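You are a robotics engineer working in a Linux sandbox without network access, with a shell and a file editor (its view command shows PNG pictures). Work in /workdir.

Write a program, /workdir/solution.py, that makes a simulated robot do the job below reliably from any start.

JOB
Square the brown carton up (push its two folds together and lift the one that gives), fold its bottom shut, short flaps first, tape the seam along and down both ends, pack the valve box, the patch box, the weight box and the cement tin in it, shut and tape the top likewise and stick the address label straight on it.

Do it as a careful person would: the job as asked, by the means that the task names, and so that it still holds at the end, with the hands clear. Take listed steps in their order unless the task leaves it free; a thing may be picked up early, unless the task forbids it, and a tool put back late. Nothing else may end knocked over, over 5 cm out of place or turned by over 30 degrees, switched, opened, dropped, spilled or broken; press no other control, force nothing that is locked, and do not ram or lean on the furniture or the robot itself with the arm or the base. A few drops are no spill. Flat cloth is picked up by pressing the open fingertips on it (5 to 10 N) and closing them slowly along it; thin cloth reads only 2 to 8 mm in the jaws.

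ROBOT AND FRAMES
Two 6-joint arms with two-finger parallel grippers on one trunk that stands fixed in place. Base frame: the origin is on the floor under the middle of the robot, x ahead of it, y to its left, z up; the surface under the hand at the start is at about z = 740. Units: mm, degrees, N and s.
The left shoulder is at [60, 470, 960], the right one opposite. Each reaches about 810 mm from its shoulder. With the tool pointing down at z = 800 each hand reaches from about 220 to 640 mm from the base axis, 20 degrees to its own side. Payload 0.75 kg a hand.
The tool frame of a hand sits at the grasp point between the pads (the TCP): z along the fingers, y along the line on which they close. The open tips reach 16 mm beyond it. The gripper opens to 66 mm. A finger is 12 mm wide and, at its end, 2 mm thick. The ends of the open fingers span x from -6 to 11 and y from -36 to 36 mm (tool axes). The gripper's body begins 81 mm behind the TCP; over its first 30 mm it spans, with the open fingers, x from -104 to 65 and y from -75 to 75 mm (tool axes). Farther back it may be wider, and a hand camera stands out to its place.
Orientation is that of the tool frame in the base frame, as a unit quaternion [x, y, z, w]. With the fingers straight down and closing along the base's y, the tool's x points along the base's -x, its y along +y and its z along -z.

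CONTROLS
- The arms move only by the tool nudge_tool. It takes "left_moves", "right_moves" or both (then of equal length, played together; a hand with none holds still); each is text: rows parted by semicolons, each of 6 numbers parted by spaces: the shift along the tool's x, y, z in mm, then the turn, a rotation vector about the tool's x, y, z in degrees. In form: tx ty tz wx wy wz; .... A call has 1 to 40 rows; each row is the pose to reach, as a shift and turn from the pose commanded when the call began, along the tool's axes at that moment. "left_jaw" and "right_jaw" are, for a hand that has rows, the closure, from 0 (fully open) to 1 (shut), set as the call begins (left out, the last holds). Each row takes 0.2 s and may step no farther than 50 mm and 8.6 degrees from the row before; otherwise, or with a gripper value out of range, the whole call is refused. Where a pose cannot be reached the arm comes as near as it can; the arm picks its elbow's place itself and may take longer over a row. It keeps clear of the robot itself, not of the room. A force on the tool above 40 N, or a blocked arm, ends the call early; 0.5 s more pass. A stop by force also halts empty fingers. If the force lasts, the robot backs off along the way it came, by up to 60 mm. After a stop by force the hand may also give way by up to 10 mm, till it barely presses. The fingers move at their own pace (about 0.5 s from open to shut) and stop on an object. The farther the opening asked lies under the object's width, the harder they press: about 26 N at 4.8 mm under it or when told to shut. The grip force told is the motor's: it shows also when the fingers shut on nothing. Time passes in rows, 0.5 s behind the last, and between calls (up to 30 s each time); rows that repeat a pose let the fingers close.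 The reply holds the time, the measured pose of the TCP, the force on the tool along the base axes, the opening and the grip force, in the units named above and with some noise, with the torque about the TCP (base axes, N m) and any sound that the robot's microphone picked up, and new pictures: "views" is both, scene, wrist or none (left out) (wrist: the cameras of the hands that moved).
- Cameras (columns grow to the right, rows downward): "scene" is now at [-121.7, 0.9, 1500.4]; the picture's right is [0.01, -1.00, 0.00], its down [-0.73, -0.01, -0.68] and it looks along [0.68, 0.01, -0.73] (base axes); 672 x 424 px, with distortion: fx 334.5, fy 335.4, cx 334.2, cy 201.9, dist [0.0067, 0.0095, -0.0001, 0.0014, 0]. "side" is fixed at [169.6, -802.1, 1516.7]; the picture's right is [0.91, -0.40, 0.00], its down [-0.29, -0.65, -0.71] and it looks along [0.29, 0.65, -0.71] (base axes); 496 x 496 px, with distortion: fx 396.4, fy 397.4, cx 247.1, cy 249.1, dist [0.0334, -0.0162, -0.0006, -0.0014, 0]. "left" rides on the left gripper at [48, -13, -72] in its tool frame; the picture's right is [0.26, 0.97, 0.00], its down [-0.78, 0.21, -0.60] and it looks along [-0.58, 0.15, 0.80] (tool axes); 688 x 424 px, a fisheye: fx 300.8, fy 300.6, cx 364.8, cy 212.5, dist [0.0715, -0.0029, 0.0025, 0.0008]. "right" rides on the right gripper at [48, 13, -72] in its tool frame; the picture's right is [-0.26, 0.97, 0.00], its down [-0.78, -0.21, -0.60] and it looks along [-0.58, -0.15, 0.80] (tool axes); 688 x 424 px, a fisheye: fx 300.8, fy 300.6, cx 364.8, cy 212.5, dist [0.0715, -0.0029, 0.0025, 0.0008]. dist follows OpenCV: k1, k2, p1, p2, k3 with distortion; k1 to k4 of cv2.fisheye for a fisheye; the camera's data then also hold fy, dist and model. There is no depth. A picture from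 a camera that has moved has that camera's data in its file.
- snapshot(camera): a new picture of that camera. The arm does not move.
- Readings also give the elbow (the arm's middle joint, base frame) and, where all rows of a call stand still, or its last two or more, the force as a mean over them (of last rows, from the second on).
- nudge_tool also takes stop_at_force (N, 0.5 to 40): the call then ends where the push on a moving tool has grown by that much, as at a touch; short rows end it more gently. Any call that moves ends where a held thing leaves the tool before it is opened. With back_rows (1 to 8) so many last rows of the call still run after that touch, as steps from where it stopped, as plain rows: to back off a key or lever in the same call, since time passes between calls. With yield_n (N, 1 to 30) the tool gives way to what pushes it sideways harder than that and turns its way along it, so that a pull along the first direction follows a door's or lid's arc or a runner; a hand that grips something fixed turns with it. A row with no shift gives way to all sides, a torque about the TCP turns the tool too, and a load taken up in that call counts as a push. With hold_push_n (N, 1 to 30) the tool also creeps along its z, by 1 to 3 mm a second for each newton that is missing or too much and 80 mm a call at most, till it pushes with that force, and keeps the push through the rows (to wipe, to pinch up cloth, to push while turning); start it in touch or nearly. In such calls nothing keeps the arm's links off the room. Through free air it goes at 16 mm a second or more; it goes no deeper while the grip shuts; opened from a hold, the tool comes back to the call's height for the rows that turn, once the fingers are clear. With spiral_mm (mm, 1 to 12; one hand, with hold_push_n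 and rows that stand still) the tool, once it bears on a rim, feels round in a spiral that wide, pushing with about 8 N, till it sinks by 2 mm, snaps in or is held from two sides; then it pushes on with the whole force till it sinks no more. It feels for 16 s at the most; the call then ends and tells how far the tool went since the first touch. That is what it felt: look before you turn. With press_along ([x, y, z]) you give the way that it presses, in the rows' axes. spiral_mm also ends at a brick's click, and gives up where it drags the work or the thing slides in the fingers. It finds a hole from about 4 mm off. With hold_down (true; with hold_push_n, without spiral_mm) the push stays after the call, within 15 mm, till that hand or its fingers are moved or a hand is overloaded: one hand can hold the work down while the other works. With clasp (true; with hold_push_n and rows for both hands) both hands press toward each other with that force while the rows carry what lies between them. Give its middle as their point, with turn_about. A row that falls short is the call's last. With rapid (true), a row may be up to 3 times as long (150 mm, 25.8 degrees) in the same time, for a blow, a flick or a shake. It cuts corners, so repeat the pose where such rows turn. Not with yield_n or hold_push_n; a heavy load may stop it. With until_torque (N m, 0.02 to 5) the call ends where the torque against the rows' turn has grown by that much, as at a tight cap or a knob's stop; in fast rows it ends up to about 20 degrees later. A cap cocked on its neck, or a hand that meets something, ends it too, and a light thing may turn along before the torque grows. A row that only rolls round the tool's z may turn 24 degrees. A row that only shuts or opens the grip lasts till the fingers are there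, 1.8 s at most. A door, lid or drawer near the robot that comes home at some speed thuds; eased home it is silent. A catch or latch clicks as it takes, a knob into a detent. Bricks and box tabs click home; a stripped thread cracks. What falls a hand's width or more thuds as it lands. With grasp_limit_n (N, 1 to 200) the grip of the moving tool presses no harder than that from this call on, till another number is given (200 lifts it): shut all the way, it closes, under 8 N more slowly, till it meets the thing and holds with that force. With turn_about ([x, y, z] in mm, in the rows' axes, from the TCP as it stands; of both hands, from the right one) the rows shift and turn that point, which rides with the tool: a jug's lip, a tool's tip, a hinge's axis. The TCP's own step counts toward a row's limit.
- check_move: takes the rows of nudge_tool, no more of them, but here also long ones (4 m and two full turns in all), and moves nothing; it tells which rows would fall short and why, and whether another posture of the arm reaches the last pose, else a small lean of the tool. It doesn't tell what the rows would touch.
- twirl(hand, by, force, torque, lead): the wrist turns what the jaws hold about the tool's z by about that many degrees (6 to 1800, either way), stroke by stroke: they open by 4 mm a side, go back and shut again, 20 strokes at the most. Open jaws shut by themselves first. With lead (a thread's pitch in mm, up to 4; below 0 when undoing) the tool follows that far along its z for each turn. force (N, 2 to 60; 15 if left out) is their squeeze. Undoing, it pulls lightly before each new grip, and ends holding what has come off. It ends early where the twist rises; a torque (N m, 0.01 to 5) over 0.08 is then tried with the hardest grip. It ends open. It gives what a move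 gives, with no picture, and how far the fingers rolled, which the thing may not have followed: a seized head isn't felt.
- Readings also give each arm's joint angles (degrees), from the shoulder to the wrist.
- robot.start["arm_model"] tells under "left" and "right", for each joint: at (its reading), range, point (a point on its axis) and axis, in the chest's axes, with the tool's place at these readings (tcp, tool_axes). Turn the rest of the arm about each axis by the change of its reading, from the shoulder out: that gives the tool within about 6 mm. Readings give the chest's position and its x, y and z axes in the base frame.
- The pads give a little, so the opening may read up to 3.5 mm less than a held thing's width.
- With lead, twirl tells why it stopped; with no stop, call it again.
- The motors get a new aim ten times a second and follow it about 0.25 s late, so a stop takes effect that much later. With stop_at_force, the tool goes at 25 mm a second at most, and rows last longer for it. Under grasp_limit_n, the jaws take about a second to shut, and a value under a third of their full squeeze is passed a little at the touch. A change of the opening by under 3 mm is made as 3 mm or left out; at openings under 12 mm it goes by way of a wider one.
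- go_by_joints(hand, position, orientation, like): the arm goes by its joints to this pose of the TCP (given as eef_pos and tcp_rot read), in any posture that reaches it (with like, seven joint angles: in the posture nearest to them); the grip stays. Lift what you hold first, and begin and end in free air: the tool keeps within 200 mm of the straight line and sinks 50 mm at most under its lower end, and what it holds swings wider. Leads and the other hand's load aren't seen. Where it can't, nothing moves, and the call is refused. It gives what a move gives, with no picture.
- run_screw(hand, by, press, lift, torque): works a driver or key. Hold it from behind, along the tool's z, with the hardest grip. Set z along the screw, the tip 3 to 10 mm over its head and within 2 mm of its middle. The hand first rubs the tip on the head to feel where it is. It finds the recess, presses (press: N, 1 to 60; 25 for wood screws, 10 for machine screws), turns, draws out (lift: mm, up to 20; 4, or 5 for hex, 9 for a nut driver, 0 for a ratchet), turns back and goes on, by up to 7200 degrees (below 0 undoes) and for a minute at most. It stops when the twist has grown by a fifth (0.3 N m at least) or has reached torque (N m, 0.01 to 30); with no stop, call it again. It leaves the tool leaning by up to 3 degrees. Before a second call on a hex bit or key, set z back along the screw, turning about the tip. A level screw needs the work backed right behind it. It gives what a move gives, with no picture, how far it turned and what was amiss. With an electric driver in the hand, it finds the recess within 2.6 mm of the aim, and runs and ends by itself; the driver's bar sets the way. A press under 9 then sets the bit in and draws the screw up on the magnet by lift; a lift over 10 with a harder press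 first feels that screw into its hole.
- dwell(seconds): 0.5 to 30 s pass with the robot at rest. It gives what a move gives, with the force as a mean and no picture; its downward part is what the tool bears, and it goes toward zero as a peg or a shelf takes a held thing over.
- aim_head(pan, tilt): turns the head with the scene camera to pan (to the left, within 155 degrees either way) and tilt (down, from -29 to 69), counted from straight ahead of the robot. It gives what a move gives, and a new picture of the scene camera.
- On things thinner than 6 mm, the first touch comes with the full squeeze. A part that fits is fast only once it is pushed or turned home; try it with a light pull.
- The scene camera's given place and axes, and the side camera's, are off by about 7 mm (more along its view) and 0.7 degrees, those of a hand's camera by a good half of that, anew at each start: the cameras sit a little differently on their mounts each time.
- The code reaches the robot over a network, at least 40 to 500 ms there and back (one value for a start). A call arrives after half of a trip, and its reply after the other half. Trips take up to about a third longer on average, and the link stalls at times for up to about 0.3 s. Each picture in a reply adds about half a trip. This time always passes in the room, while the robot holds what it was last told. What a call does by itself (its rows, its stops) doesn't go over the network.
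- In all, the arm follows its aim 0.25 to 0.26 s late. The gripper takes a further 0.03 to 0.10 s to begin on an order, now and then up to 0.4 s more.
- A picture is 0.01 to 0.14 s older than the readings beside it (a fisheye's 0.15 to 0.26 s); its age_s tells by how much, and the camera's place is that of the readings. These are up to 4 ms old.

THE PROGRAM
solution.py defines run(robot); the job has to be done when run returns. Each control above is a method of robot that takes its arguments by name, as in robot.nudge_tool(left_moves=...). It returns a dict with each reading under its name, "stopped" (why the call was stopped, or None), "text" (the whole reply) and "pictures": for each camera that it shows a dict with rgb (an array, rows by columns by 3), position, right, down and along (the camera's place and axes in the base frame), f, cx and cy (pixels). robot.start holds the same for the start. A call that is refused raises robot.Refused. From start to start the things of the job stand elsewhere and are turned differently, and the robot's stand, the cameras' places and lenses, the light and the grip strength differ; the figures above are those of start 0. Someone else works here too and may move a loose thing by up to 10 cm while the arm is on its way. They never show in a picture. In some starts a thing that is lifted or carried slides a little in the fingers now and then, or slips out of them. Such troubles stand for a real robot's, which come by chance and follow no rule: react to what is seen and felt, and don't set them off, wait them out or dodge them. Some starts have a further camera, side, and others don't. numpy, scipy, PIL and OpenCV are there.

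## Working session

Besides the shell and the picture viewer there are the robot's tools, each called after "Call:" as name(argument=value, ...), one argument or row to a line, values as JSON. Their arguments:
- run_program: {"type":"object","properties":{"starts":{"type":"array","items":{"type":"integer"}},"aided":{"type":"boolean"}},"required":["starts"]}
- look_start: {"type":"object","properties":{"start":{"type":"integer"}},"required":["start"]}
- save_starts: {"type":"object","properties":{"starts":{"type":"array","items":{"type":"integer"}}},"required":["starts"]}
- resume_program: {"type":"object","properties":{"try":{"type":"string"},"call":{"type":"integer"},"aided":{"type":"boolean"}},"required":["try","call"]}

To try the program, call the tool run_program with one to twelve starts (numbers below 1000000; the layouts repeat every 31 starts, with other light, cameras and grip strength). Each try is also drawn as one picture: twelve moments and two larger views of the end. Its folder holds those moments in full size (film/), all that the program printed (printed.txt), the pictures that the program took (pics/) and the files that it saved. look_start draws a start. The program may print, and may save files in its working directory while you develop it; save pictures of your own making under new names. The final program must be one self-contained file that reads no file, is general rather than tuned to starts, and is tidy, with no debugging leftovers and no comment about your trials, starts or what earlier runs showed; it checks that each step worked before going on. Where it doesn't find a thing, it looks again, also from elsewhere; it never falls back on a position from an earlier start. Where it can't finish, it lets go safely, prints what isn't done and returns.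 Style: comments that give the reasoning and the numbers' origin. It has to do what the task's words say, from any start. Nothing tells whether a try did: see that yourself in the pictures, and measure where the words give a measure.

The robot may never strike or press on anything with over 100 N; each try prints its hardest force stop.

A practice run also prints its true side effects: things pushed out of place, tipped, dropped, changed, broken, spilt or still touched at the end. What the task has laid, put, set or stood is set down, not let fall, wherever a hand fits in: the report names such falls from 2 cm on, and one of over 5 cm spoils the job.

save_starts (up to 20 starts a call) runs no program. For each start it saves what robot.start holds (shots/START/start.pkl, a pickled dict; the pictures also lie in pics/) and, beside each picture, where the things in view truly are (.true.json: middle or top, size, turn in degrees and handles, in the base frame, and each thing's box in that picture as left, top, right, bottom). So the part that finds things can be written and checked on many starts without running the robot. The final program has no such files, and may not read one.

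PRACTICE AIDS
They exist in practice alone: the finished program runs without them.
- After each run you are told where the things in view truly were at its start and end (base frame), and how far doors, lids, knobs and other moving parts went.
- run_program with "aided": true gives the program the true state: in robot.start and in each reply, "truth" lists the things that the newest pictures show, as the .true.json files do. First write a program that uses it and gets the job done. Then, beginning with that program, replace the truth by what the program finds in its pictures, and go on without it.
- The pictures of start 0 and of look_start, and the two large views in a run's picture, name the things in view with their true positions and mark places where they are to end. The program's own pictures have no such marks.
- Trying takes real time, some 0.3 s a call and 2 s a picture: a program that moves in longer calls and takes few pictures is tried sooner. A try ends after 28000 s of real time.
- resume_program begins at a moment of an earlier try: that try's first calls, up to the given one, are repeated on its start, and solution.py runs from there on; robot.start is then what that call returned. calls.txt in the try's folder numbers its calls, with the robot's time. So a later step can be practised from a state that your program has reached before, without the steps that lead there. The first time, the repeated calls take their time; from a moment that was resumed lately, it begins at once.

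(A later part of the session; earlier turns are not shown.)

```bash
cd /workdir; cat lg.sh; ls runs/114_start50 | head -60; ./lg.sh 114_start50 . 220 | tail -40
```

```text
#!/bin/bash
# lg.sh run [pattern] [width]
cat /workdir/runs/$1*/log.txt | grep -v "nudge_tool *heard" | grep -E "${2:-.}" | sed "s/ [lrfk][bt]=-\?[0-9]*\b//g; s/  */ /g; s/\[ /[/g; s/\. / /g" | cut -c1-${3:-150}
calls.txt
film
film.png
log.txt
pics
printed.txt
s037_scene.pkl
s037_scene.png
s038_scene.pkl
s038_scene.png
s040_scene.pkl
s040_scene.png
s042_scene.pkl
s042_scene.png
s044_scene.pkl
s044_scene.png
s046_scene.pkl
s046_scene.png
s048_scene.pkl
s048_scene.png
s051_left.pkl
s051_left.png
s066_left.pkl
s066_left.png
s087_left.pkl
s087_left.png
s108_left.pkl
s108_left.png
shots.pkl
solution.py
stage01.pkl
stage02.pkl
truth000.pkl
truth004.pkl
truth005.pkl
truth007.pkl
truth008.pkl
truth009.pkl
truth010.pkl
truth011.pkl
truth012.pkl
truth013.pkl
truth014.pkl
truth015.pkl
truth016.pkl
truth018.pkl
truth019.pkl
truth021.pkl
truth022.pkl
truth024.pkl
truth025.pkl
truth027.pkl
truth028.pkl
truth030.pkl
truth031.pkl
truth033.pkl
truth034.pkl
truth037.pkl
truth038.pkl
truth040.pkl
#34 === done 0 calibrate cpu 26 t None
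#34 [0.5 0.3 -0.3 -1.7 0.6 -0.8 -1 1.5 1 -0.1 0.1 0 1.8 0.2 0 -4.8 -0.8 -3.3 2 -0.2 -9 0.1 0.1 0 0.2 -1.8 10.4 0.3 0.3 -0.4]
#37 flat [376.4 -55.4 4.5] 0.65 no carton in truth
#38 label [574.3 38.4] -27.6
#40 valve box (85, 48, 42) [310.5 131.7] 156 ('err', array([0.5, 2.7]), -2, 0)
#42 patch box (80, 52, 32) [328.7 249.8] 3 ('err', array([1.7, 2.8]), 0, 0)
#44 weight box (70, 45, 34) [456.5 145.2] 44 ('err', array([3.5, 2.2]), -3, 0)
#46 cement tin (50, 50, 52) [403.1 10.8] 21 ('err', array([4.1, 1.8]), 26, 0)
#48 gun [617.7 -536.5 769 ] 15 1.0
#48 === done 1 find the things cpu 1 t None
#48 plan [380 -12.] 0 margin 15 front 255.0 400.0 [1.4 0.2] touch -11 6
#51 valve box (85, 48, 42) [308.2 130.1] 158 ('err', array([-1.8, 1.1]), 0, 0)
#55 at good l at [308.4 130.8 771.4] err [-0.7 1.1 -2.3] [0.2 0.1 -0.4] F [-8.4 11.1 2.8] w 61.0
#56 gripped l at [308 130.6 771.4] err [-1.1 0.9 -2.3] [0.2 0 -0.7] F [-1.9 3.8 5.7] w 47.0
#61 put l at [306.6 330.3 770.8] err [0.6 0.3 0.1] [-0.1 -0.3 0.1] F [2 -0.3 10.6] w 47.0
#63 valve box (85, 48, 42) [305 330.] 180 ('err', array([-5., 201.]), 22, 0)
#66 cement tin (50, 50, 52) [399 9.8] 21 ('err', array([0 , 0.8]), 26, 0)
#70 at good l at [398.5 10.9 782.9] err [0.2 -0.9 0.2] [0 -0.3 -0.1] F [-8.3 10.7 5.1] w 61.0
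#71 gripped l at [399.1 9.5 782.6] err [0.8 -2.2 -0 ] [0 -0.7 -0.4] F [-8 11.5 3.8] w 49.1
#75 nudge_tool stopped in row 2 (left hand): the force on the tool passed its limit at 47 N (the readings [1.5, -2.0, 2.6] [4.4, 2.0, 6.3]
#75 PRINT again: a move was stopped in row 2 (left hand): the force on the tool passed its limit at 47 N (the readings are from after the stop); the commanded pose is now the measured one [('make_room', 1848), ('set_down
#82 put l at [397.6 9.5 781.3] err [-0.7 -2.3 1.7] [-0.2 -0.1 -0.5] F [1.7 -0.7 4.4] w 49.4
#84 cement tin (50, 50, 52) [399 9.8] 21 ('err', array([0 , 0.8]), 26, 0)
#84 plan [380 -12.] 0 margin 15 front 255.0 400.0 [1.4 0.2] touch -11 6
#87 cement tin (50, 50, 52) [406.5 4.8] 21 ('err', array([0.5, 0.8]), 34, 0)
#91 at good l at [406.2 5.5 782.8] err [0.5 -1.1 0.2] [0.3 -0.4 -0.8] F [-10.1 13 2.5] w 63.5
#92 gripped l at [406.2 4.1 782.8] err [0.4 -2.6 0.1] [0.3 -0.4 -0.8] F [-0.6 3.2 6.5] w 48.6
#96 nudge_tool stopped in row 2 (left hand): the force on the tool passed its limit at 48 N (the readings [3.9, -3.7, 2.6] [0.8, 1.4, 0.0]
#96 PRINT again: a move was stopped in row 2 (left hand): the force on the tool passed its limit at 48 N (the readings are from after the stop); the commanded pose is now the measured one [('make_room', 1848), ('set_down
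#103 put l at [405.4 7.1 779.9] err [-0.4 0.4 0.3] [-0.2 -0.2 -0.1] F [0.6 -2.5 4.3] w 48.6
#105 cement tin (50, 50, 52) [406.5 4.8] 21 ('err', array([0.5, 0.8]), 34, 0)
#105 plan [380 -12.] 0 margin 15 front 255.0 400.0 [1.4 0.2] touch -11 6
#108 cement tin (50, 50, 52) [413.6 3.2] 21 ('err', array([0.6, 0.2]), 35, 0)
#112 at good l at [413.5 3.9 783.3] err [0.6 -1.2 0.7] [-0.7 0.3 0.1] F [1.6 -2.5 3.5] w 62.6
#113 gripped l at [414.3 5.4 782.6] err [1.4 0.4 -0 ] [-0.5 0.4 0.6] F [-1.2 2 5.7] w 48.9
#117 nudge_tool stopped in row 2 (left hand): the force on the tool passed its limit at 56 N (the readings [4.8, -3.6, 1.8] [-1.4, 0.6, -3.4]
#117 PRINT again: a move was stopped in row 2 (left hand): the force on the tool passed its limit at 56 N (the readings are from after the stop); the commanded pose is now the measured one [('make_room', 1848), ('set_dow
#117 FAILED 2 make room Trouble('a move was stopped in row 2 (left hand): the force on the tool passed its limit at 56 N (the readings are from after the stop); the commanded pose is now the measured one') [('attempt', 1
#125 put l at [413.2 7 778.9] err [0.4 2 -0.8] [-0.1 -0.1 -0 ] F [-2 1.2 3.2] w 48.9
#127 cement tin (50, 50, 52) [413.6 3.2] 21 ('err', array([0.6, 0.2]), 35, 0)
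```

```bash
cd /workdir; sed -n 70,84p runs/114_start50/calls.txt | cut -c1-600; cat src/c_robot.py | sed -n 150,300p
```

```text
70 146.6 s nudge_tool
71 149.7 s nudge_tool
72 151.7 s nudge_tool
73 153.4 s nudge_tool
74 156.0 s nudge_tool
75 157.5 s nudge_tool
76 158.7 s nudge_tool
77 163.4 s nudge_tool
78 164.7 s go_by_joints
79 167.1 s nudge_tool
80 169.1 s nudge_tool
81 170.4 s nudge_tool
82 172.1 s nudge_tool
83 174.1 s nudge_tool
84 176.5 s nudge_tool
        self.errors = np.zeros(len(SPREAD))
        self.casts = {}
        self.reply, self.heard = None, []
        self.take(robot.start)
        for arm in self.arm.values():
            arm.halt()

    def take(self, reply):
        self.reply = reply
        self.heard += re.findall(r"\w+", " ".join(re.findall(r"heard:(.*)", reply.get("text", ""))))
        for arm in self.arm.values():
            if arm.hand + "_eef_pos" in reply:
                arm.take(reply)
            # After any stop the controller holds both arms where they are.
            if reply.get("stopped"):
                arm.halt()

    def call(self, control, **arguments):
        try:
            self.take(getattr(self.robot, control)(**arguments))
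        except self.robot.Refused as refusal:
            raise Trouble(f"{control} was refused: {refusal}") from None
        stopped = str(self.reply.get("stopped") or "")
        for hand, arm in self.arm.items():
            if arm.load is not None and (arm.width < arm.load_width - 12 or f"{hand} hand): the held thing left" in stopped):
                arm.load = None
                raise Trouble(f"the {hand} hand has lost what it held")
        if stopped:
            raise Trouble(f"a move was {stopped}")
        short = re.findall(r"(left|right) hand out of reach", self.reply.get("text", "")) if control == "nudge_tool" else []
        for hand in short:
            self.arm[hand].halt()
        if short:
            raise Trouble(f"the {short[0]} arm fell short")

    def jump(self, hand, q):
        """Goes by the joints: the only way to bend the wrist the other way."""
        arm = self.arm[hand]
        order = arm.order(q, arm.q)
        told = fk(hand, order)
        self.call("go_by_joints", hand=hand, position=told[:3, 3].tolist(), like=np.insert(order, 2, 0).tolist(),
                  orientation=Rotation.from_matrix(told[:3, :3]).as_quat().tolist())
        arm.aim, arm.told, arm.adrift = fk(hand, q), told, False

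    def send(self, paths, jaws=None, rest=0, **options):
        """Plays the hands' poses together, one a row, and then rests for some rows. jaws: openings in mm."""
        count = max(map(len, paths.values())) + rest
        paths = {hand: (list(path) + [path[-1]] * count)[:count] for hand, path in paths.items()}
        orders = {}
        for hand, path in paths.items():
            arm = self.arm[hand]
            first = arm.aimed_joints()
            joints = follow(hand, path, first)
            if joints is None:
                raise Trouble(f"the {hand} arm can't reach {path[-1][:3, 3].round()}")
            orders[hand] = [arm.told] + [fk(hand, arm.order(q, before)) for before, q in zip([first] + joints, joints)]
        for hand, opening in (jaws or {}).items():
            self.arm[hand].jaw = opening
            options[hand + "_jaw"] = float(np.clip(1 - opening / OPEN, 0, 1))
        rows = []
        for k in range(count):
            parts = max(len(between(order[k], order[k + 1], 49, 8.4)) for order in orders.values())
            rows += [(k, {hand: blend(order[k], order[k + 1], (i + 1) / parts) for hand, order in orders.items()}) for i in range(parts)]
        for begin in range(0, len(rows), 40):
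            batch = rows[begin:begin + 40]
            for hand in paths:
                arm = self.arm[hand]
                steps = [inv(arm.told) @ row[hand] for _, row in batch]
                options[hand + "_moves"] = ";".join(" ".join(f"{v:.3f}" for v in (*t[:3, 3], *logr(t[:3, :3]))) for t in steps)
                arm.told, arm.aim = batch[-1][1][hand], paths[hand][batch[-1][0]]
            self.call("nudge_tool", **options)

    def move(self, goals, mm=30, deg=6, **options):
        """Straight lines to a pose, or through a list of them; the hands pass their corners together."""
        goals = {hand: [self.arm[hand].aim] + (goal if isinstance(goal, list) else [goal]) for hand, goal in goals.items()}
        paths = {hand: [] for hand in goals}
        for k in range(1, max(map(len, goals.values()))):
            legs = {hand: (goal[min(k, len(goal)) - 1], goal[min(k, len(goal) - 1)]) for hand, goal in goals.items()}
            count = max(len(between(a, b, mm, deg)) for a, b in legs.values())
            for hand, (a, b) in legs.items():
                paths[hand] += [blend(a, b, (i + 1) / count) for i in range(count)]
        self.send(paths, **options)

    def shift(self, shifts, **options):
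        self.move({hand: shifted(self.arm[hand].aim, d) for hand, d in shifts.items()}, **options)

    def settle(self, *hands):
        """Makes up for what friction has left. Only for hands in free air: in touch it would press."""
        for hand in hands:
            arm = self.arm[hand]
            miss = arm.aimed_joints() - arm.q
            off = np.abs(miss) > 0.12
            arm.bias = arm.bias + miss * (off & (miss * arm.side > 0))
            arm.side = np.where(off, np.sign(miss), arm.side)
        self.send({hand: [self.arm[hand].aim] for hand in hands}, rest=1)

    def press(self, steps, gives, most=12):
        """Moves hands on step by step till each trails by its give, or reads 30 N: at 40 the controller would stop."""
        def bears(hand):
            arm = self.arm[hand]
            return arm.lag(steps[hand]) > (gives[hand] if norm(arm.force) < 30 else 2)

        for _ in range(most):
            steps = {hand: step for hand, step in steps.items() if not bears(hand)}
            if not steps:
                return
            self.shift(steps, mm=3)
        raise Trouble("a hand meets nothing where it should")

    def grip(self, jaws, rows=4, **options):
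        self.send({hand: [self.arm[hand].aim] * rows for hand in jaws}, jaws, **options)

    def raw_view(self, camera):
        self.call("snapshot", camera=camera)
        return View(self.reply["pictures"][camera])

    def see(self, camera="scene"):
        view = self.raw_view(camera)
        view.pose = true_camera(self.errors, camera, view.pose, self.arm[camera].q - ZERO[camera] if camera in self.arm else None)
        view.tone = view.tone - self.casts[camera]
        return view

    def survey(self):
        for hand, arm in self.arm.items():
            self.jump(hand, arm.q)
        shots = []
        for k in range(len(SURVEY)):
            self.send({hand: joint_line(hand, arm.aimed_joints(), ik(hand, survey_pose(hand, k), arm.q))
                       for hand, arm in self.arm.items()}, rest=2)
            shots += [(hand, self.raw_view(hand), arm.q) for hand, arm in self.arm.items()]
            for pan, tilt in HEAD_SURVEY * (k == 1):
                self.call("aim_head", pan=pan, tilt=tilt)
                shots.append(("scene", self.raw_view("scene"), None))
        pickle.dump([(n, {k: x for k, x in vars(v).items() if k != "tone"}, q) for n, v, q in shots], open("shots.pkl", "wb"))  # dev
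        self.errors, miss = calibrate(shots)
        if miss > 1.0:
            raise Trouble("the cameras' pictures don't agree")
        for hand, arm in self.arm.items():
            zero, aimed = self.errors[FIRST[hand]:][:6], arm.aimed_joints()
            ZERO[hand], arm.q, arm.aim = zero, arm.q + zero, fk(hand, aimed + zero)
            arm.pose = fk(hand, arm.q)
        for name, view, q in shots:
            view.pose = true_camera(self.errors, name, view.pose, q)
        self.casts = {camera: colour_cast([view for name, view, _ in shots if name == camera]) for camera in FIRST}


def joint_line(hand, a, b):
    """The tool's poses while the joints go evenly from a to b, a row apart."""
    fine = [fk(hand, a + (b - a) * k / 12) for k in range(13)]
    count = max(1, math.ceil(12 * max(max(d / 42, r / 7.5) for d, r in map(gap, fine, fine[1:]))), math.ceil(np.abs(b - a).max() / 12))
    return [fk(hand, a + (b - a) * (k + 1) / count) for k in range(count)]
```

```bash
cd /workdir; cat src/e_room.py
```

```text
# ---------------------------------------------------------------- what is where, and keeping clear of it

# The hand as balls (x, y, z, radius in the tool's frame), from the sizes given and from pictures of it.
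# A finger thickens from 2 mm at its end to 42 mm; its balls are (x, how far outside the pad, z, radius).
FINGER = [(x, out, z, r) for out, z, r in ((0, 13, 3), (3.5, 2, 4.5), (6.5, -12, 7)) for x in (-3, 8)] + [(2, 10, -32, 12), (0, 14, -58, 18)]
BODY = [(50, 0, -98, 16), (-45, 0, -112, 22), (-83, 0, -113, 22), (0, 0, -135, 38), (0, 0, -190, 40)]
# The gun with its roll, in its own frame.
GUN_BALLS = np.array([(0, 0, 0, 27), (-40, 22, 0, 30), (-105, 59, 0, 58), (-150, 10, 0, 30), (-230, 33, 0, 22), (-280, 33, 0, 22)], float)


def placed(t, balls):
    return np.column_stack([at(t, balls[:, :3]), balls[:, 3]])


def hand_balls(hand, poses, opening=OPEN):
    own = [(x, s * (opening / 2 + out), z, r) for s in (1, -1) for x, out, z, r in FINGER] + BODY + [(50, 13 * MIRROR[hand], -76, 16)]
    # The fingers' carriages stand out beyond their rail as they open.
    own += [(x, s * max(41, 27 + opening / 2), -96, 16) for x in (-10, 10) for s in (-1, -0.5, 0, 0.5, 1)]
    return np.vstack([placed(t, np.array(own, float)) for t in poses])


def arm_balls(arm, q):
    elbow, wrist, tool = links(arm.hand, q)
    forearm = [(*(elbow + s * (wrist - elbow)), 42) for s in np.linspace(0, 0.85, 6)] + [(*wrist_motor(arm.hand, q), 32)]
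    return np.vstack([forearm, hand_balls(arm.hand, [tool], arm.jaw)] + ([] if arm.load is None else [placed(tool, arm.load)]))


def points_as_balls(points, radius=0.0):
    return np.column_stack([points, np.full(len(points), radius)])


class Solid:
    """An upright box in a frame, from corner low to corner high, with its upright edges rounded by round_by."""

    def __init__(self, frame, low, high, round_by=0.0):
        self.into = inv(frame @ pose(np.add(low, high) / 2))
        self.half = np.subtract(high, low) / 2 - (round_by, round_by, 0)
        self.round_by = round_by

    def clearance(self, balls):
        d = np.abs(at(self.into, balls[:, :3])) - self.half
        flat = np.hypot(*np.maximum(d[:, :2], 0).T) + np.minimum(d[:, :2].max(1), 0) - self.round_by
        away = np.hypot(np.maximum(flat, 0), np.maximum(d[:, 2], 0)) + np.minimum(np.maximum(flat, d[:, 2]), 0)
        return float(np.min(away - balls[:, 3], initial=999))


def good_solid(good):
    a, b, h = good.size
    return Solid(good.frame, (-a / 2, -b / 2, 0), (a / 2, b / 2, h), a / 2 * good.round)


def carton_solid(top, above):
    return Solid(top, (-95, -130, TABLE - top[2, 3]), (95, 130, above))


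def gun_solids(frame):
    return [Solid(frame, (-159, 5, -29), (-51, 113, 29), 54), Solid(frame, (-295, 20, -29), (-160, 46, 18)),
            Solid(frame, (-180, -12, -29), (12, 32, 26))]


def feeder_solids(label):
    return [Solid(label, (-34, -60, -75), (86, 60, 2)), Solid(label, (-58, -39, -3), (0, 39, 2))]


class Room:
    """solids holds a list of Solid under each name."""

    def __init__(self):
        self.front = self.left = None
        self.solids = {"stand": [Solid(np.eye(4), (-400, -900, 0), (STAND_EDGE, 900, STAND_TOP))]}

    def clearance(self, balls, skip=(), only=None):
        names = [name for name in only or self.solids if name in self.solids and name not in skip]
        return min((solid.clearance(balls) for name in names for solid in self.solids[name]), default=999.0)

    def map_bench(self, view, known):
        """Finds the bench's front and left edges, and whatever else stands on it. known: point clouds to leave out."""
        xs, ys = np.arange(190, 670, 5.0), np.arange(-950, 750, 5.0)
        pixels = view.pixel(grid(xs, ys, [TABLE])).reshape(len(xs), len(ys), 2)
        wood = colour_mask(view, "wood").astype(np.uint8)
        for points in known:
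            cv2.fillConvexPoly(wood, cv2.convexHull(view.pixel(points).round().astype(np.int32)), 1)
        bare = (view.read(pixels, wood) > 0) & view.holds(pixels)
        bare = cv2.morphologyEx(bare.astype(np.uint8), cv2.MORPH_OPEN, disc(5)) > 0
        # The top's front face is wood too, and seems to add a little.
        self.front = np.median(xs[bare[:, np.abs(ys + 200) < 300].argmax(0)]) + 5
        self.left = np.median(ys[::-1][bare[xs > self.front + 20, ::-1].argmax(1)])
        # The picture board and the stock cartons stand at the bench's back; nothing of the job lies as far.
        self.solids["back"] = [Solid(np.eye(4), (self.front + 422, -1200, 0), (1200, 900, 1150))]
        taken = ~bare & ((xs > self.front + 20) & (xs < self.front + 380))[:, None] & (ys < self.left - 15) & (ys > self.left - 1280)
        taken = cv2.morphologyEx(cv2.morphologyEx(taken.astype(np.uint8), cv2.MORPH_OPEN, disc(5)), cv2.MORPH_CLOSE, disc(9))
        self.solids["spares"] = []
        for contour in cv2.findContours(taken, cv2.RETR_EXTERNAL, cv2.CHAIN_APPROX_NONE)[0]:
            if cv2.contourArea(contour) > 80:
                points = np.column_stack([xs[contour[:, 0, 1]], ys[contour[:, 0, 0]], np.full(len(contour), TABLE)])
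                middle, radius = cv2.minEnclosingCircle(np.float32(points[:, :2]))
                # A patch includes the bench that the thing hides; a spare roll of tape is taken at its real size.
                x, miss = fit_outline(view, view.pixel(points), lambda x: ring(*x, 54, (TABLE, TABLE + 48)), [middle], 99)
                if miss < 9:
                    middle, radius = x, 57
                self.solids["spares"].append(Solid(level(*middle, 0), (-radius, -radius, 0), (radius, radius, 50), radius))


def aside(q, bend):
    """The wrist 1300 mm up and near the shoulder: there the hand clears the open carton however it is turned."""
    return np.r_[10, -15, 95, q[3], math.copysign(bend, q[4]), q[5]]


def detours(hand, q):
    """Postures to pass through on the way to or from q: lifted, drawn in, and aside with the wrist bent either way."""
    lifted = [ik(hand, shifted(fk(hand, q), (-back, 0, up)), q) for back, up in ((0, 70), (0, 160), (60, 160), (100, 260))]
    drawn_in = [np.r_[q[0], shoulder, 95, aside(q, bend)[3:]] for shoulder in (-15, -35) for bend in (q[4], 90)]
    found = lifted + drawn_in + [q - vec(0, 20, 0, 0, 0, 0), aside(q, q[4]), aside(q, 25)]
    found = [p for p in found if p is not None and p[4] * q[4] > 0 and slack_of_joints(hand, p) > 0 and p[2] >= min(BENT, q[2])]
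    return found + [aside(q, 25) * (1, 1, 1, 1, -1, 1)]


class Mover(Bot):
    """The robot in its room: it finds ways that touch nothing."""

    def __init__(self, robot):
        super().__init__(robot)
        self.room = Room()

    def room_for(self, hand, q):
        """How near the arm comes to anything, the bench and the other arm included."""
        balls = arm_balls(self.arm[hand], q)
        other = self.arm[R if hand == L else L]
        others = arm_balls(other, other.q)
        apart = np.linalg.norm(balls[:, None, :3] - others[:, :3], axis=2) - balls[:, 3:] - others[:, 3]
        return min(self.room.clearance(balls), apart.min(), np.min(balls[:, 2] - balls[:, 3]) - TABLE)

    def over_stand(self, hand, tool):
        """Whether the hand clears the stand at that pose, also by the controller's own reckoning and margin."""
        arm = self.arm[hand]
        q = ik(hand, tool, arm.q)
        return q is not None and all(self.room.clearance(hand_balls(hand, [t], arm.width), only=("stand",)) > margin
                                     for t, margin in ((tool, 10), (fk(hand, q - ZERO[hand] - softness(hand, q)[0]), 34)))

    def route(self, hand, start, goal):
        """The shortest chain of postures that leaves 25 mm of room, or else nearly as much as there is at its ends."""
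        stops = [start, goal] + detours(hand, start) + detours(hand, goal)
        far = np.abs(np.array(stops)[:, None] - stops).max(2)

        @functools.cache
        def room(i, j):
            a, b = stops[i], stops[j]
            # The controller picks the way on which the wrist bends over; it is only sure where no other joint moves.
            if a[4] * b[4] < 0 and np.delete(a - b, 4).any():
                return -999
            return min(self.room_for(hand, a + (b - a) * s) for s in np.linspace(0, 1, 2 + int(far[i, j] // 4)))

        most = min(25, room(0, 0) - 3, room(1, 1) - 3)
        for wanted in (most, min(most, 12), min(most, 5)):
            queue, reached = [(0, 0, [0])], set()
            while queue:
                _, length, way = heapq.heappop(queue)
                last = way[-1]
                if last not in reached and (last == 0 or room(way[-2], last) >= wanted):
                    if last == 1:
                        return [stops[k] for k in way]
                    reached.add(last)
                    for k in set(range(len(stops))) - reached:
                        heapq.heappush(queue, (length + far[last, k] + far[k, 1], length + far[last, k] + 10, way + [k]))
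        raise Trouble(f"no free way for the {hand} arm")

    def go(self, hand, goal):
        """To the joint angles goal."""
        arm = self.arm[hand]
        if arm.adrift:
            self.jump(hand, arm.q)
        route = self.route(hand, arm.aimed_joints(), goal)
        poses = []
        for a, b in zip(route, route[1:]):
            if a[4] * b[4] > 0:
                poses += joint_line(hand, a, b)
            else:
                self.send({hand: poses})
                self.jump(hand, b)
                poses = []
        self.send({hand: poses})

    def travel(self, hand, path, bend=None):
        """To the first of the poses, in a posture that carries through all of them."""
        now = self.arm[hand].q
        options = [(slack, q) for slack, q in ways(hand, path, bend) if slack > -2]
        if not options:
            raise Trouble(f"the {hand} arm can't reach {path[0][:3, 3].round()}")
        self.go(hand, max(options, key=lambda o: min(o[0], 10) - 0.01 * np.abs(o[1] - now).sum())[1])

    def clear_off(self, *hands):
        """High up and out of the head camera's view of the bench."""
        for hand in hands:
            self.go(hand, aside(self.arm[hand].aimed_joints(), 45))

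    def back_off(self, hand):
        """Out of touch after trouble, as far as the arm reaches. A level hand may be round a flap, and first draws
        back; any other goes straight up, as it would drag the carton otherwise."""
        arm = self.arm[hand]
        if arm.load is None and arm.jaw == 0:
            self.grip({hand: min(OPEN, arm.width + 20)})
        for way in [-35 * arm.aim[:3, 2]] * bool(arm.aim[2, 2] > -0.5) + [max(0, 1060 - arm.aim[2, 3]) * Z]:
            poses = between(arm.aim, shifted(arm.aim, way), 12)
            while poses and (ease(hand, poses, arm.q[4]) < -1 or ik(hand, poses[-1], arm.q)[2] < min(BENT, arm.q[2])
                             or self.room.clearance(hand_balls(hand, poses[-1:]), only=("stand",)) < 0):
                poses.pop()
            if poses:
                self.send({hand: poses})

    def look_from(self, hand, eyes, spot):
        """The hand's picture of a spot, from the first of the eyes that there are reach and room for, or None."""
        def margin(tool):
            return min(ease(hand, [tool]), self.room.clearance(hand_balls(hand, [tool])) - 10)

        for eye in eyes:
            tool = max((eye_at(hand, eye, spot, (cos(roll), sin(roll), 0)) for roll in range(0, 360, 30)), key=margin)
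            if margin(tool) > 5:
                self.travel(hand, [tool])
                self.grip({hand: OPEN}, 3)
                return self.see(hand)
        return None

    def views(self, hand, spots):
        """The head's picture; then, for as long as more are asked for, the hand's from over each spot (x, y)."""
        self.clear_off(hand)
        yield self.see()
        for spot in (vec(*spot, TABLE) for spot in spots):
            home = unit((SHOULDER[hand] - spot) * (1, 1, 0))
            view = self.look_from(hand, [spot + 340 * Z + off * home for off in (20, 70, 120, 170, 220)], spot)
            if view is not None:
                yield view
```

```bash
cd /workdir; grep -n "^#7[1-9]" runs/114_start50/log.txt | cut -c1-700; ls runs/114_start50/film; cat src/c_robot.py | sed -n 85,150p; cat peek.py
```

```text
19:#71 gripped l at [399.1   9.5 782.6] err [ 0.8 -2.2 -0. ] [ 0.  -0.7 -0.4] F [-8.  11.5  3.8] w 49.1
20:#75 nudge_tool stopped in row 2 (left hand): the force on the tool passed its limit at 47 N (the readings  [1.5, -2.0, 2.6] [4.4, 2.0, 6.3]
21:#75 PRINT again: a move was stopped in row 2 (left hand): the force on the tool passed its limit at 47 N (the readings are from after the stop); the commanded pose is now the measured one [('make_room', 1848), ('set_down', 1829), ('settle', 770)]
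00_0s.png
01_14s.png
02_19s.png
03_32s.png
04_55s.png
05_89s.png
06_97s.png
07_115s.png
08_147s.png
09_184s.png
10_217s.png
11_269s.png
def tips(point, along, mount):
    """The tool pose with its fingertips at point, its fingers along a direction and its wide mount toward another."""
    r = axes(along, x=-np.asarray(mount, float))
    return pose(np.asarray(point, float) - TIP * r[:, 2], r)


def eye_at(hand, eye, target, down):
    """The tool pose whose camera is at eye and has target 17 degrees above its axis, well clear of the fingers."""
    return pose(eye, axes(np.subtract(target, eye), np.asarray(down, float)) @ rot(X, -17)) @ inv(CAMERA[hand])


def softness(hand, q):
    """Per joint: how far it sags, and by how much friction holds it back (degrees, fitted to readings of free moves)."""
    elbow, wrist, tool = links(hand, q)
    shoulder, out = SHOULDER[hand], rot(Z, MIRROR[hand] * q[0])[:, 0]
    masses = (elbow + wrist) / 2 + wrist + 110 * tool[:3, 2]
    on_shoulder = ((shoulder + elbow) / 2 + masses - 3 * shoulder) @ out / 1000
    on_elbow = (masses - 2 * elbow) @ out / 1000
    return vec(0, 1.55 * on_shoulder, 0.7 * on_elbow, 0, 0, 0), vec(0.2, 0.62 + 0.5 * abs(on_shoulder), 0.46, 0.3, 0.3, 0.3)


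class Arm:
    """aim is the true pose that is wanted; told is what the controller got, with sag, friction and errors allowed for."""

    def __init__(self, hand):
        self.hand = hand
        self.side, self.bias = np.zeros(6), np.zeros(6)
        self.jaw, self.load, self.load_width, self.adrift = OPEN, None, 0.0, True
        self.q = self.pose = self.read = self.aim = self.told = self.force = self.width = None

    def take(self, reply):
        h = self.hand
        self.read = pose(reply[h + "_eef_pos"], Rotation.from_quat(reply[h + "_tcp_rot"]).as_matrix())
        self.q = np.delete(np.array(reply[h + "_joint angles"], float), 2) + ZERO[h]
        self.pose = fk(h, self.q)
        self.force, self.width = np.array(reply[h + "_ft_force"], float), reply[h + "_grip_width"]

    def carry(self, balls):
        """Notes that the jaws hold something. balls: its shape in the tool's frame."""
        self.load, self.load_width = balls, self.width

    def lag(self, way):
        """By how many mm the hand trails its aim in that direction; the arm gives 0.4 to 2 mm for each newton."""
        return (self.aim - self.pose)[:3, 3] @ unit(way)

    def halt(self):
        """The controller's aim is now near where the hand has got to; only a joint move makes it known exactly again."""
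        self.aim, self.told, self.bias, self.adrift = self.pose.copy(), self.read.copy(), np.zeros(6), True

    def aimed_joints(self):
        q = ik(self.hand, self.aim, self.q)
        return self.q if q is None else q

    def order(self, q, before):
        """The joint readings to ask for, so that the arm gets from before to q."""
        self.side = np.clip(self.side + (q - before) / 0.15, -1, 1)
        self.bias = self.bias * np.exp(-np.abs(q - before).max() / 40)
        sag, friction = softness(self.hand, q)
        return q - ZERO[self.hand] - sag + self.side * friction + self.bias


class Bot:
    def __init__(self, robot):
        self.robot = robot
        self.arm = {hand: Arm(hand) for hand in (L, R)}
        self.errors = np.zeros(len(SPREAD))
import cv2
def run(robot):
    print("\n".join(l for l in robot.start["text"].split("\n") if l.startswith(("left_e","right_e","left_j","right_j","left_ft","right_ft","left_wr","right_wr")))[:900])
    for c in ("scene","left","right","side"):
        try: cv2.imwrite("p_%s.png"%c,robot.snapshot(camera=c)["pictures"][c]["rgb"][:,:,::-1])
        except Exception as e: pass
```

View /workdir/runs/114_start50/film.png

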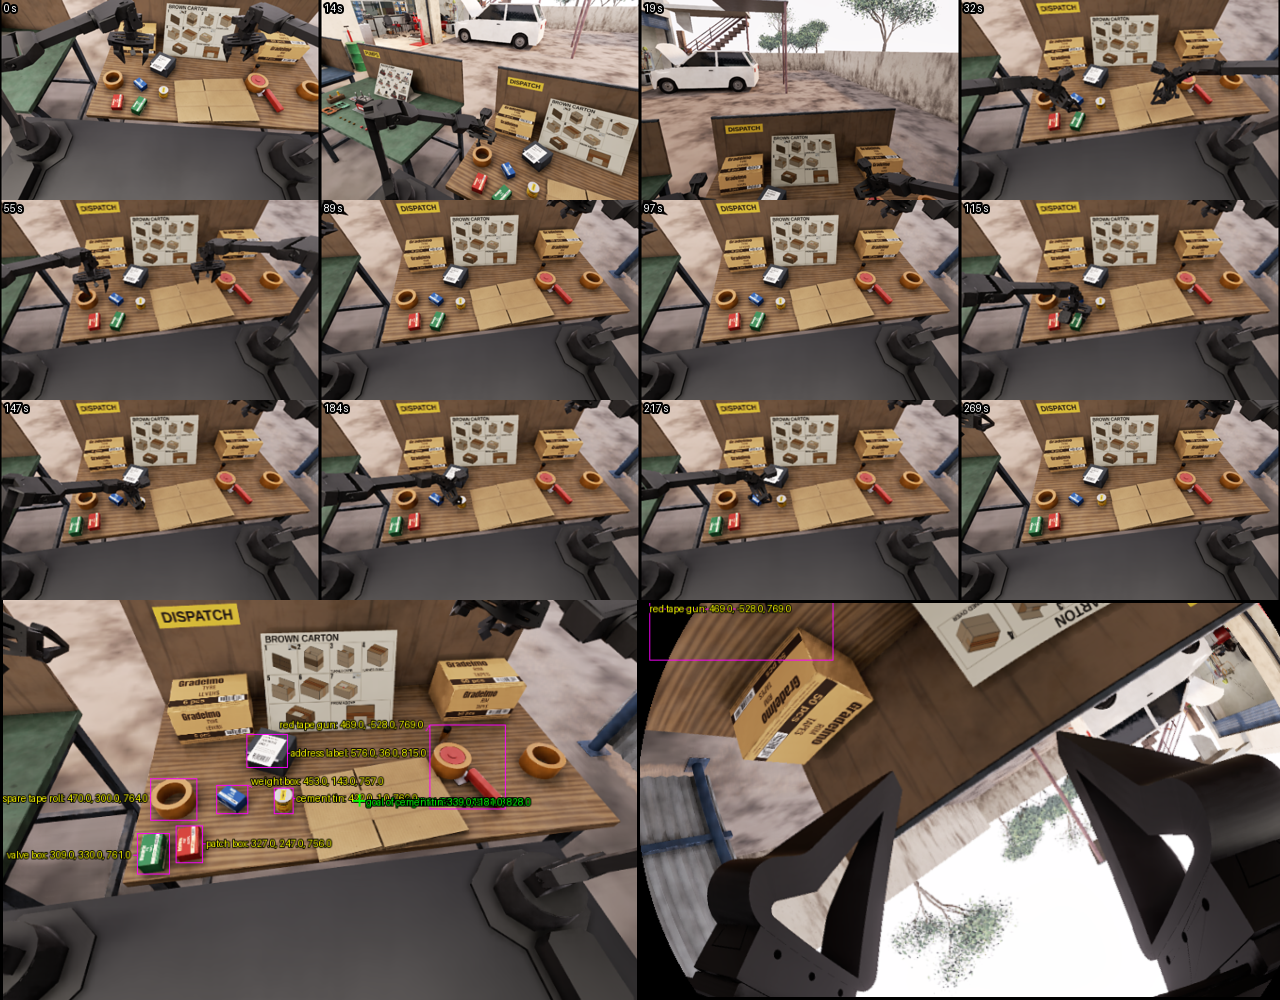

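```bash
cd /workdir; cp peek.py solution.py
```

```text
(no output)
```

Call:
resume_program(
  try="114_start50",
  call=74,
)

```text
start 50: the program ran to its end; ended at 159 s after 4 calls; force stops 0; side effects: depot label is still touched; depot cement is still touched; picture: runs/115_start50/film.png
truly, at the start (base frame, mm): brown carton middle [383.0, -177.0, 742.0], turned -85.0 degrees; valve box middle [310.0, 129.0, 761.0], turned -22.0 degrees; brown carton inside top [339.0, -181.0, 828.0], turned -85.0 degrees; patch box middle [327.0, 247.0, 756.0], turned 3.0 degrees; weight box middle [453.0, 143.0, 757.0], turned -133.0 degrees; cement tin middle [399.0, 9.0, 766.0], turned 175.0 degrees; address label middle [576.0, 36.0, 815.0], turned -118.0 degrees; brown carton back wall middle [398.0, -346.0, 752.0], turned to 178.0 degrees (shut 90.0, open 0.0); brown carton back top flap middle [491.0, -338.0, 752.0], turned to 0.0 degrees (shut 90.0, open 0.0); brown carton back bottom flap middle [304.0, -355.0, 752.0], turned to 0.0 degrees (shut 90.0, open 0.0); brown carton front top flap middle [477.0, -169.0, 742.0], turned to 0.0 degrees (shut 90.0, open 0.0); brown carton left wall middle [380.0, -142.0, 749.0], turned to 2.0 degrees (shut 90.0, open 0.0); brown carton left top flap middle [470.0, -135.0, 749.0], turned to 0.0 degrees (shut 90.0, open 0.0); brown carton front bottom flap middle [290.0, -185.0, 742.0], turned to 0.0 degrees (shut 90.0, open 0.0); brown carton left bottom flap middle [291.0, -150.0, 749.0], turned to 0.0 degrees (shut 90.0, open 0.0); red tape gun middle [469.0, -528.0, 769.0], turned 15.0 degrees
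truly, at the end (base frame, mm): brown carton middle [383.0, -177.0, 742.0], turned -85.0 degrees; valve box middle [309.0, 330.0, 761.0], turned 1.0 degrees; brown carton inside top [339.0, -181.0, 828.0], turned -85.0 degrees; patch box middle [327.0, 247.0, 756.0], turned 3.0 degrees; weight box middle [453.0, 143.0, 757.0], turned -133.0 degrees; cement tin middle [521.0, 87.0, 838.0], turned 170.0 degrees; address label middle [576.0, 36.0, 821.0], turned -118.0 degrees; label feeder middle [599.0, 24.0, 777.0], turned -118.0 degrees; spare tape roll middle [470.0, 300.0, 764.0], turned -90.0 degrees; brown carton left top flap middle [470.0, -135.0, 749.0], turned to 0.0 degrees (shut 90.0, open 0.0); brown carton front top flap middle [477.0, -169.0, 742.0], turned to 0.0 degrees (shut 90.0, open 0.0); brown carton left wall middle [380.0, -142.0, 749.0], turned to 2.0 degrees (shut 90.0, open 0.0); sealed stock box middle [800.0, 200.0, 805.0], turned -88.0 degrees; brown carton left bottom flap middle [291.0, -150.0, 749.0], turned to 0.0 degrees (shut 90.0, open 0.0); brown carton front bottom flap middle [290.0, -185.0, 742.0], turned to 0.0 degrees (shut 90.0, open 0.0); leaflet middle [809.0, -186.0, 873.0], turned -94.0 degrees
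truly, parts that move: brown carton back wall turns from 90 (shut) to 0 (open) degrees: 178 at the start, 178 to 178 on the way, 178 at the end; brown carton back top flap turns from 90 (shut) to 0 (open) degrees: 0 at the start, 0 to 0 on the way, 0 at the end; brown carton back bottom flap turns from 90 (shut) to 0 (open) degrees: 0 at the start, 0 to 0 on the way, 0 at the end; brown carton front top flap turns from 90 (shut) to 0 (open) degrees: 0 at the start, 0 to 0 on the way, 0 at the end; brown carton left wall turns from 90 (shut) to 0 (open) degrees: 2 at the start, 2 to 2 on the way, 2 at the end; brown carton left top flap turns from 90 (shut) to 0 (open) degrees: 0 at the start, 0 to 0 on the way, 0 at the end; brown carton front bottom flap turns from 90 (shut) to 0 (open) degrees: 0 at the start, 0 to 0 on the way, 0 at the end; brown carton left bottom flap turns from 90 (shut) to 0 (open) degrees: 0 at the start, 0 to 0 on the way, 0 at the end
left_eef_pos: [526.3, 86.5, 834.0]
left_ft_force: [-7.6, 5.4, 24.1]
left_wrist_torque: [0.33, -0.02, 0.06]
left_joint angles: [34.8, 43.3, 0.0, 71.8, 21.4, 42.3, -45.6]
left_elbow: [265.0, 327.8, 1137.2]
right_eef_pos: [488.5, -405.9, 1213.4]
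right_ft_force: [0.8, 0.3, 0.6]
right_wrist_torque: [0.0, 0.01, 0.0]
right_joint angles: [7.6, -16.0, 0.0, 94.2, 2.6, 46.1, 31.3]
right_elbow: [34.9, -472.9, 1265.0]
```

```bash
cd /workdir; ./lg.sh 114_start51 . 200 | tail -32; ls runs/114_start51/*.png | tail -22
```

```text
#596 [148 -3 6 11 8.] lag [-1.1 -0.2 -4.3] at [-2.8 148.5 -10.3] 21.8
#599 held [51.4 -0.4 -195.3 -7.5 -0 ] 0.81 w 21.8 roller [-2 148.8 -7.3]
#601 [140 -3 6 11 8.] lag [-2 2.5 -1.3] at [-0.5 143 -5.6] 21.8
#602 [137.5 -5 7 11 8 ] lag [-2.2 1.8 -4.1] at [-0.9 139.6 -9.9] 21.8
#603 [135 -4.1 6 11 8 ] lag [-1.2 0.8 -1.1] at [-1.1 136.4 -7.5] 21.8
#604 [132.5 -5.6 7 11 8 ] lag [-1.3 2 -3.6] at [-1.3 135 -10.9] 21.8
#605 [130 -3.7 6 11 8 ] lag [-1.5 3.6 -1.6] at [-0.2 134.7 -8.8] 21.8
#606 [127.5 -3.9 6 11 8 ] lag [-1.6 5.2 -0.8] at [1 133.8 -7.9] 21.8 rip
#607 [127.5 -22.9 10 11 8 ] lag [-2.2 4.9 -0.8] at [0.3 133.7 -26.7] 21.8
#608 [125 -24.3 11 11 8 ] lag [-4.5 7.5 -4.3] at [-1.7 133.9 -31.8] 21.8 rip
#609 [125 -40.3 14 11 8 ] lag [-4.2 6.9 -1.9] at [-2.2 133.3 -45.1] 21.8
#610 [122.5 -39.2 14 11 8 ] lag [-4.8 8.9 -3.8] at [-2.4 133.5 -47.3] 21.8 rip
#611 taped K [426.8 -174.5 792.3] yaw 39.0 l_z 0.00 h_z 1.00 th 89
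#612 [160 110 70.] lag [-0 0.5 -10.4] at [-4.7 159.9 100 ] 21.8 snap
#614 === done 17 tape the top cpu 7 t 1293.8
#616 held [51.8 -0.5 -194.8 -7.6 0.5] 0.89 w 21.8 roller [-3 161.7 102.4]
#625 laid r at [446.9 -552.4 766.9] err [-0.6 -1.2 1.4] [-0 -0.3 -0.3] F [-1.9 -0.6 13.9] w 21.8
#629 gun [608 -658.5 769 ] -23 1.0
#650 gun [608.9 -655.1 769 ] -23 1.0
#653 gun [608.9 -655.1 769 ] -23 1.0
#657 tail r at [451.2 -553.5 762.3] err [-0.9 -0.1 -1.7] [0.6 0.3 -0.7] F [-0.7 0.4 8.3] w 21.8
#662 gun [659.4 -663.3 769 ] -22 1.0
#682 PRINT again: the tape gun can't be put in its place [('finish_taping', 2372), ('put_gun_back', 2231), ('fetch_gun', 2165)]
#683 seam hold [299.3 302.8 465.4]
#688 gun [659.5 -663.3 769 ] -22 1.0
#708 PRINT again: the tape gun can't be put in its place [('finish_taping', 2372), ('put_gun_back', 2231), ('fetch_gun', 2165)]
#709 seam hold [302.3 336.6 464 ]
#713 gun [659.4 -663.3 769 ] -22 1.0
#733 PRINT again: the tape gun can't be put in its place [('finish_taping', 2372), ('put_gun_back', 2231), ('fetch_gun', 2165)]
#733 FAILED 18 put the gun back and check the top's tape Trouble("the tape gun can't be put in its place") [('attempt', 1590), ('finish_taping', 2372), ('put_gun_back', 2231), ('fetch_gun', 2165)]
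#734 seam hold [303.8 370.7 464.7]
#738 gun [659.3 -663.3 769 ] -22 1.0
runs/114_start51/s693_right.png
runs/114_start51/s696_right.png
runs/114_start51/s699_right.png
runs/114_start51/s702_right.png
runs/114_start51/s705_right.png
runs/114_start51/s708_right.png
runs/114_start51/s713_scene.png
runs/114_start51/s715_scene.png
runs/114_start51/s718_right.png
runs/114_start51/s721_right.png
runs/114_start51/s724_right.png
runs/114_start51/s727_right.png
runs/114_start51/s730_right.png
runs/114_start51/s733_right.png
runs/114_start51/s738_scene.png
runs/114_start51/s740_scene.png
runs/114_start51/s743_right.png
runs/114_start51/s746_right.png
runs/114_start51/s749_right.png
runs/114_start51/s752_right.png
runs/114_start51/s755_right.png
runs/114_start51/s758_right.png
```

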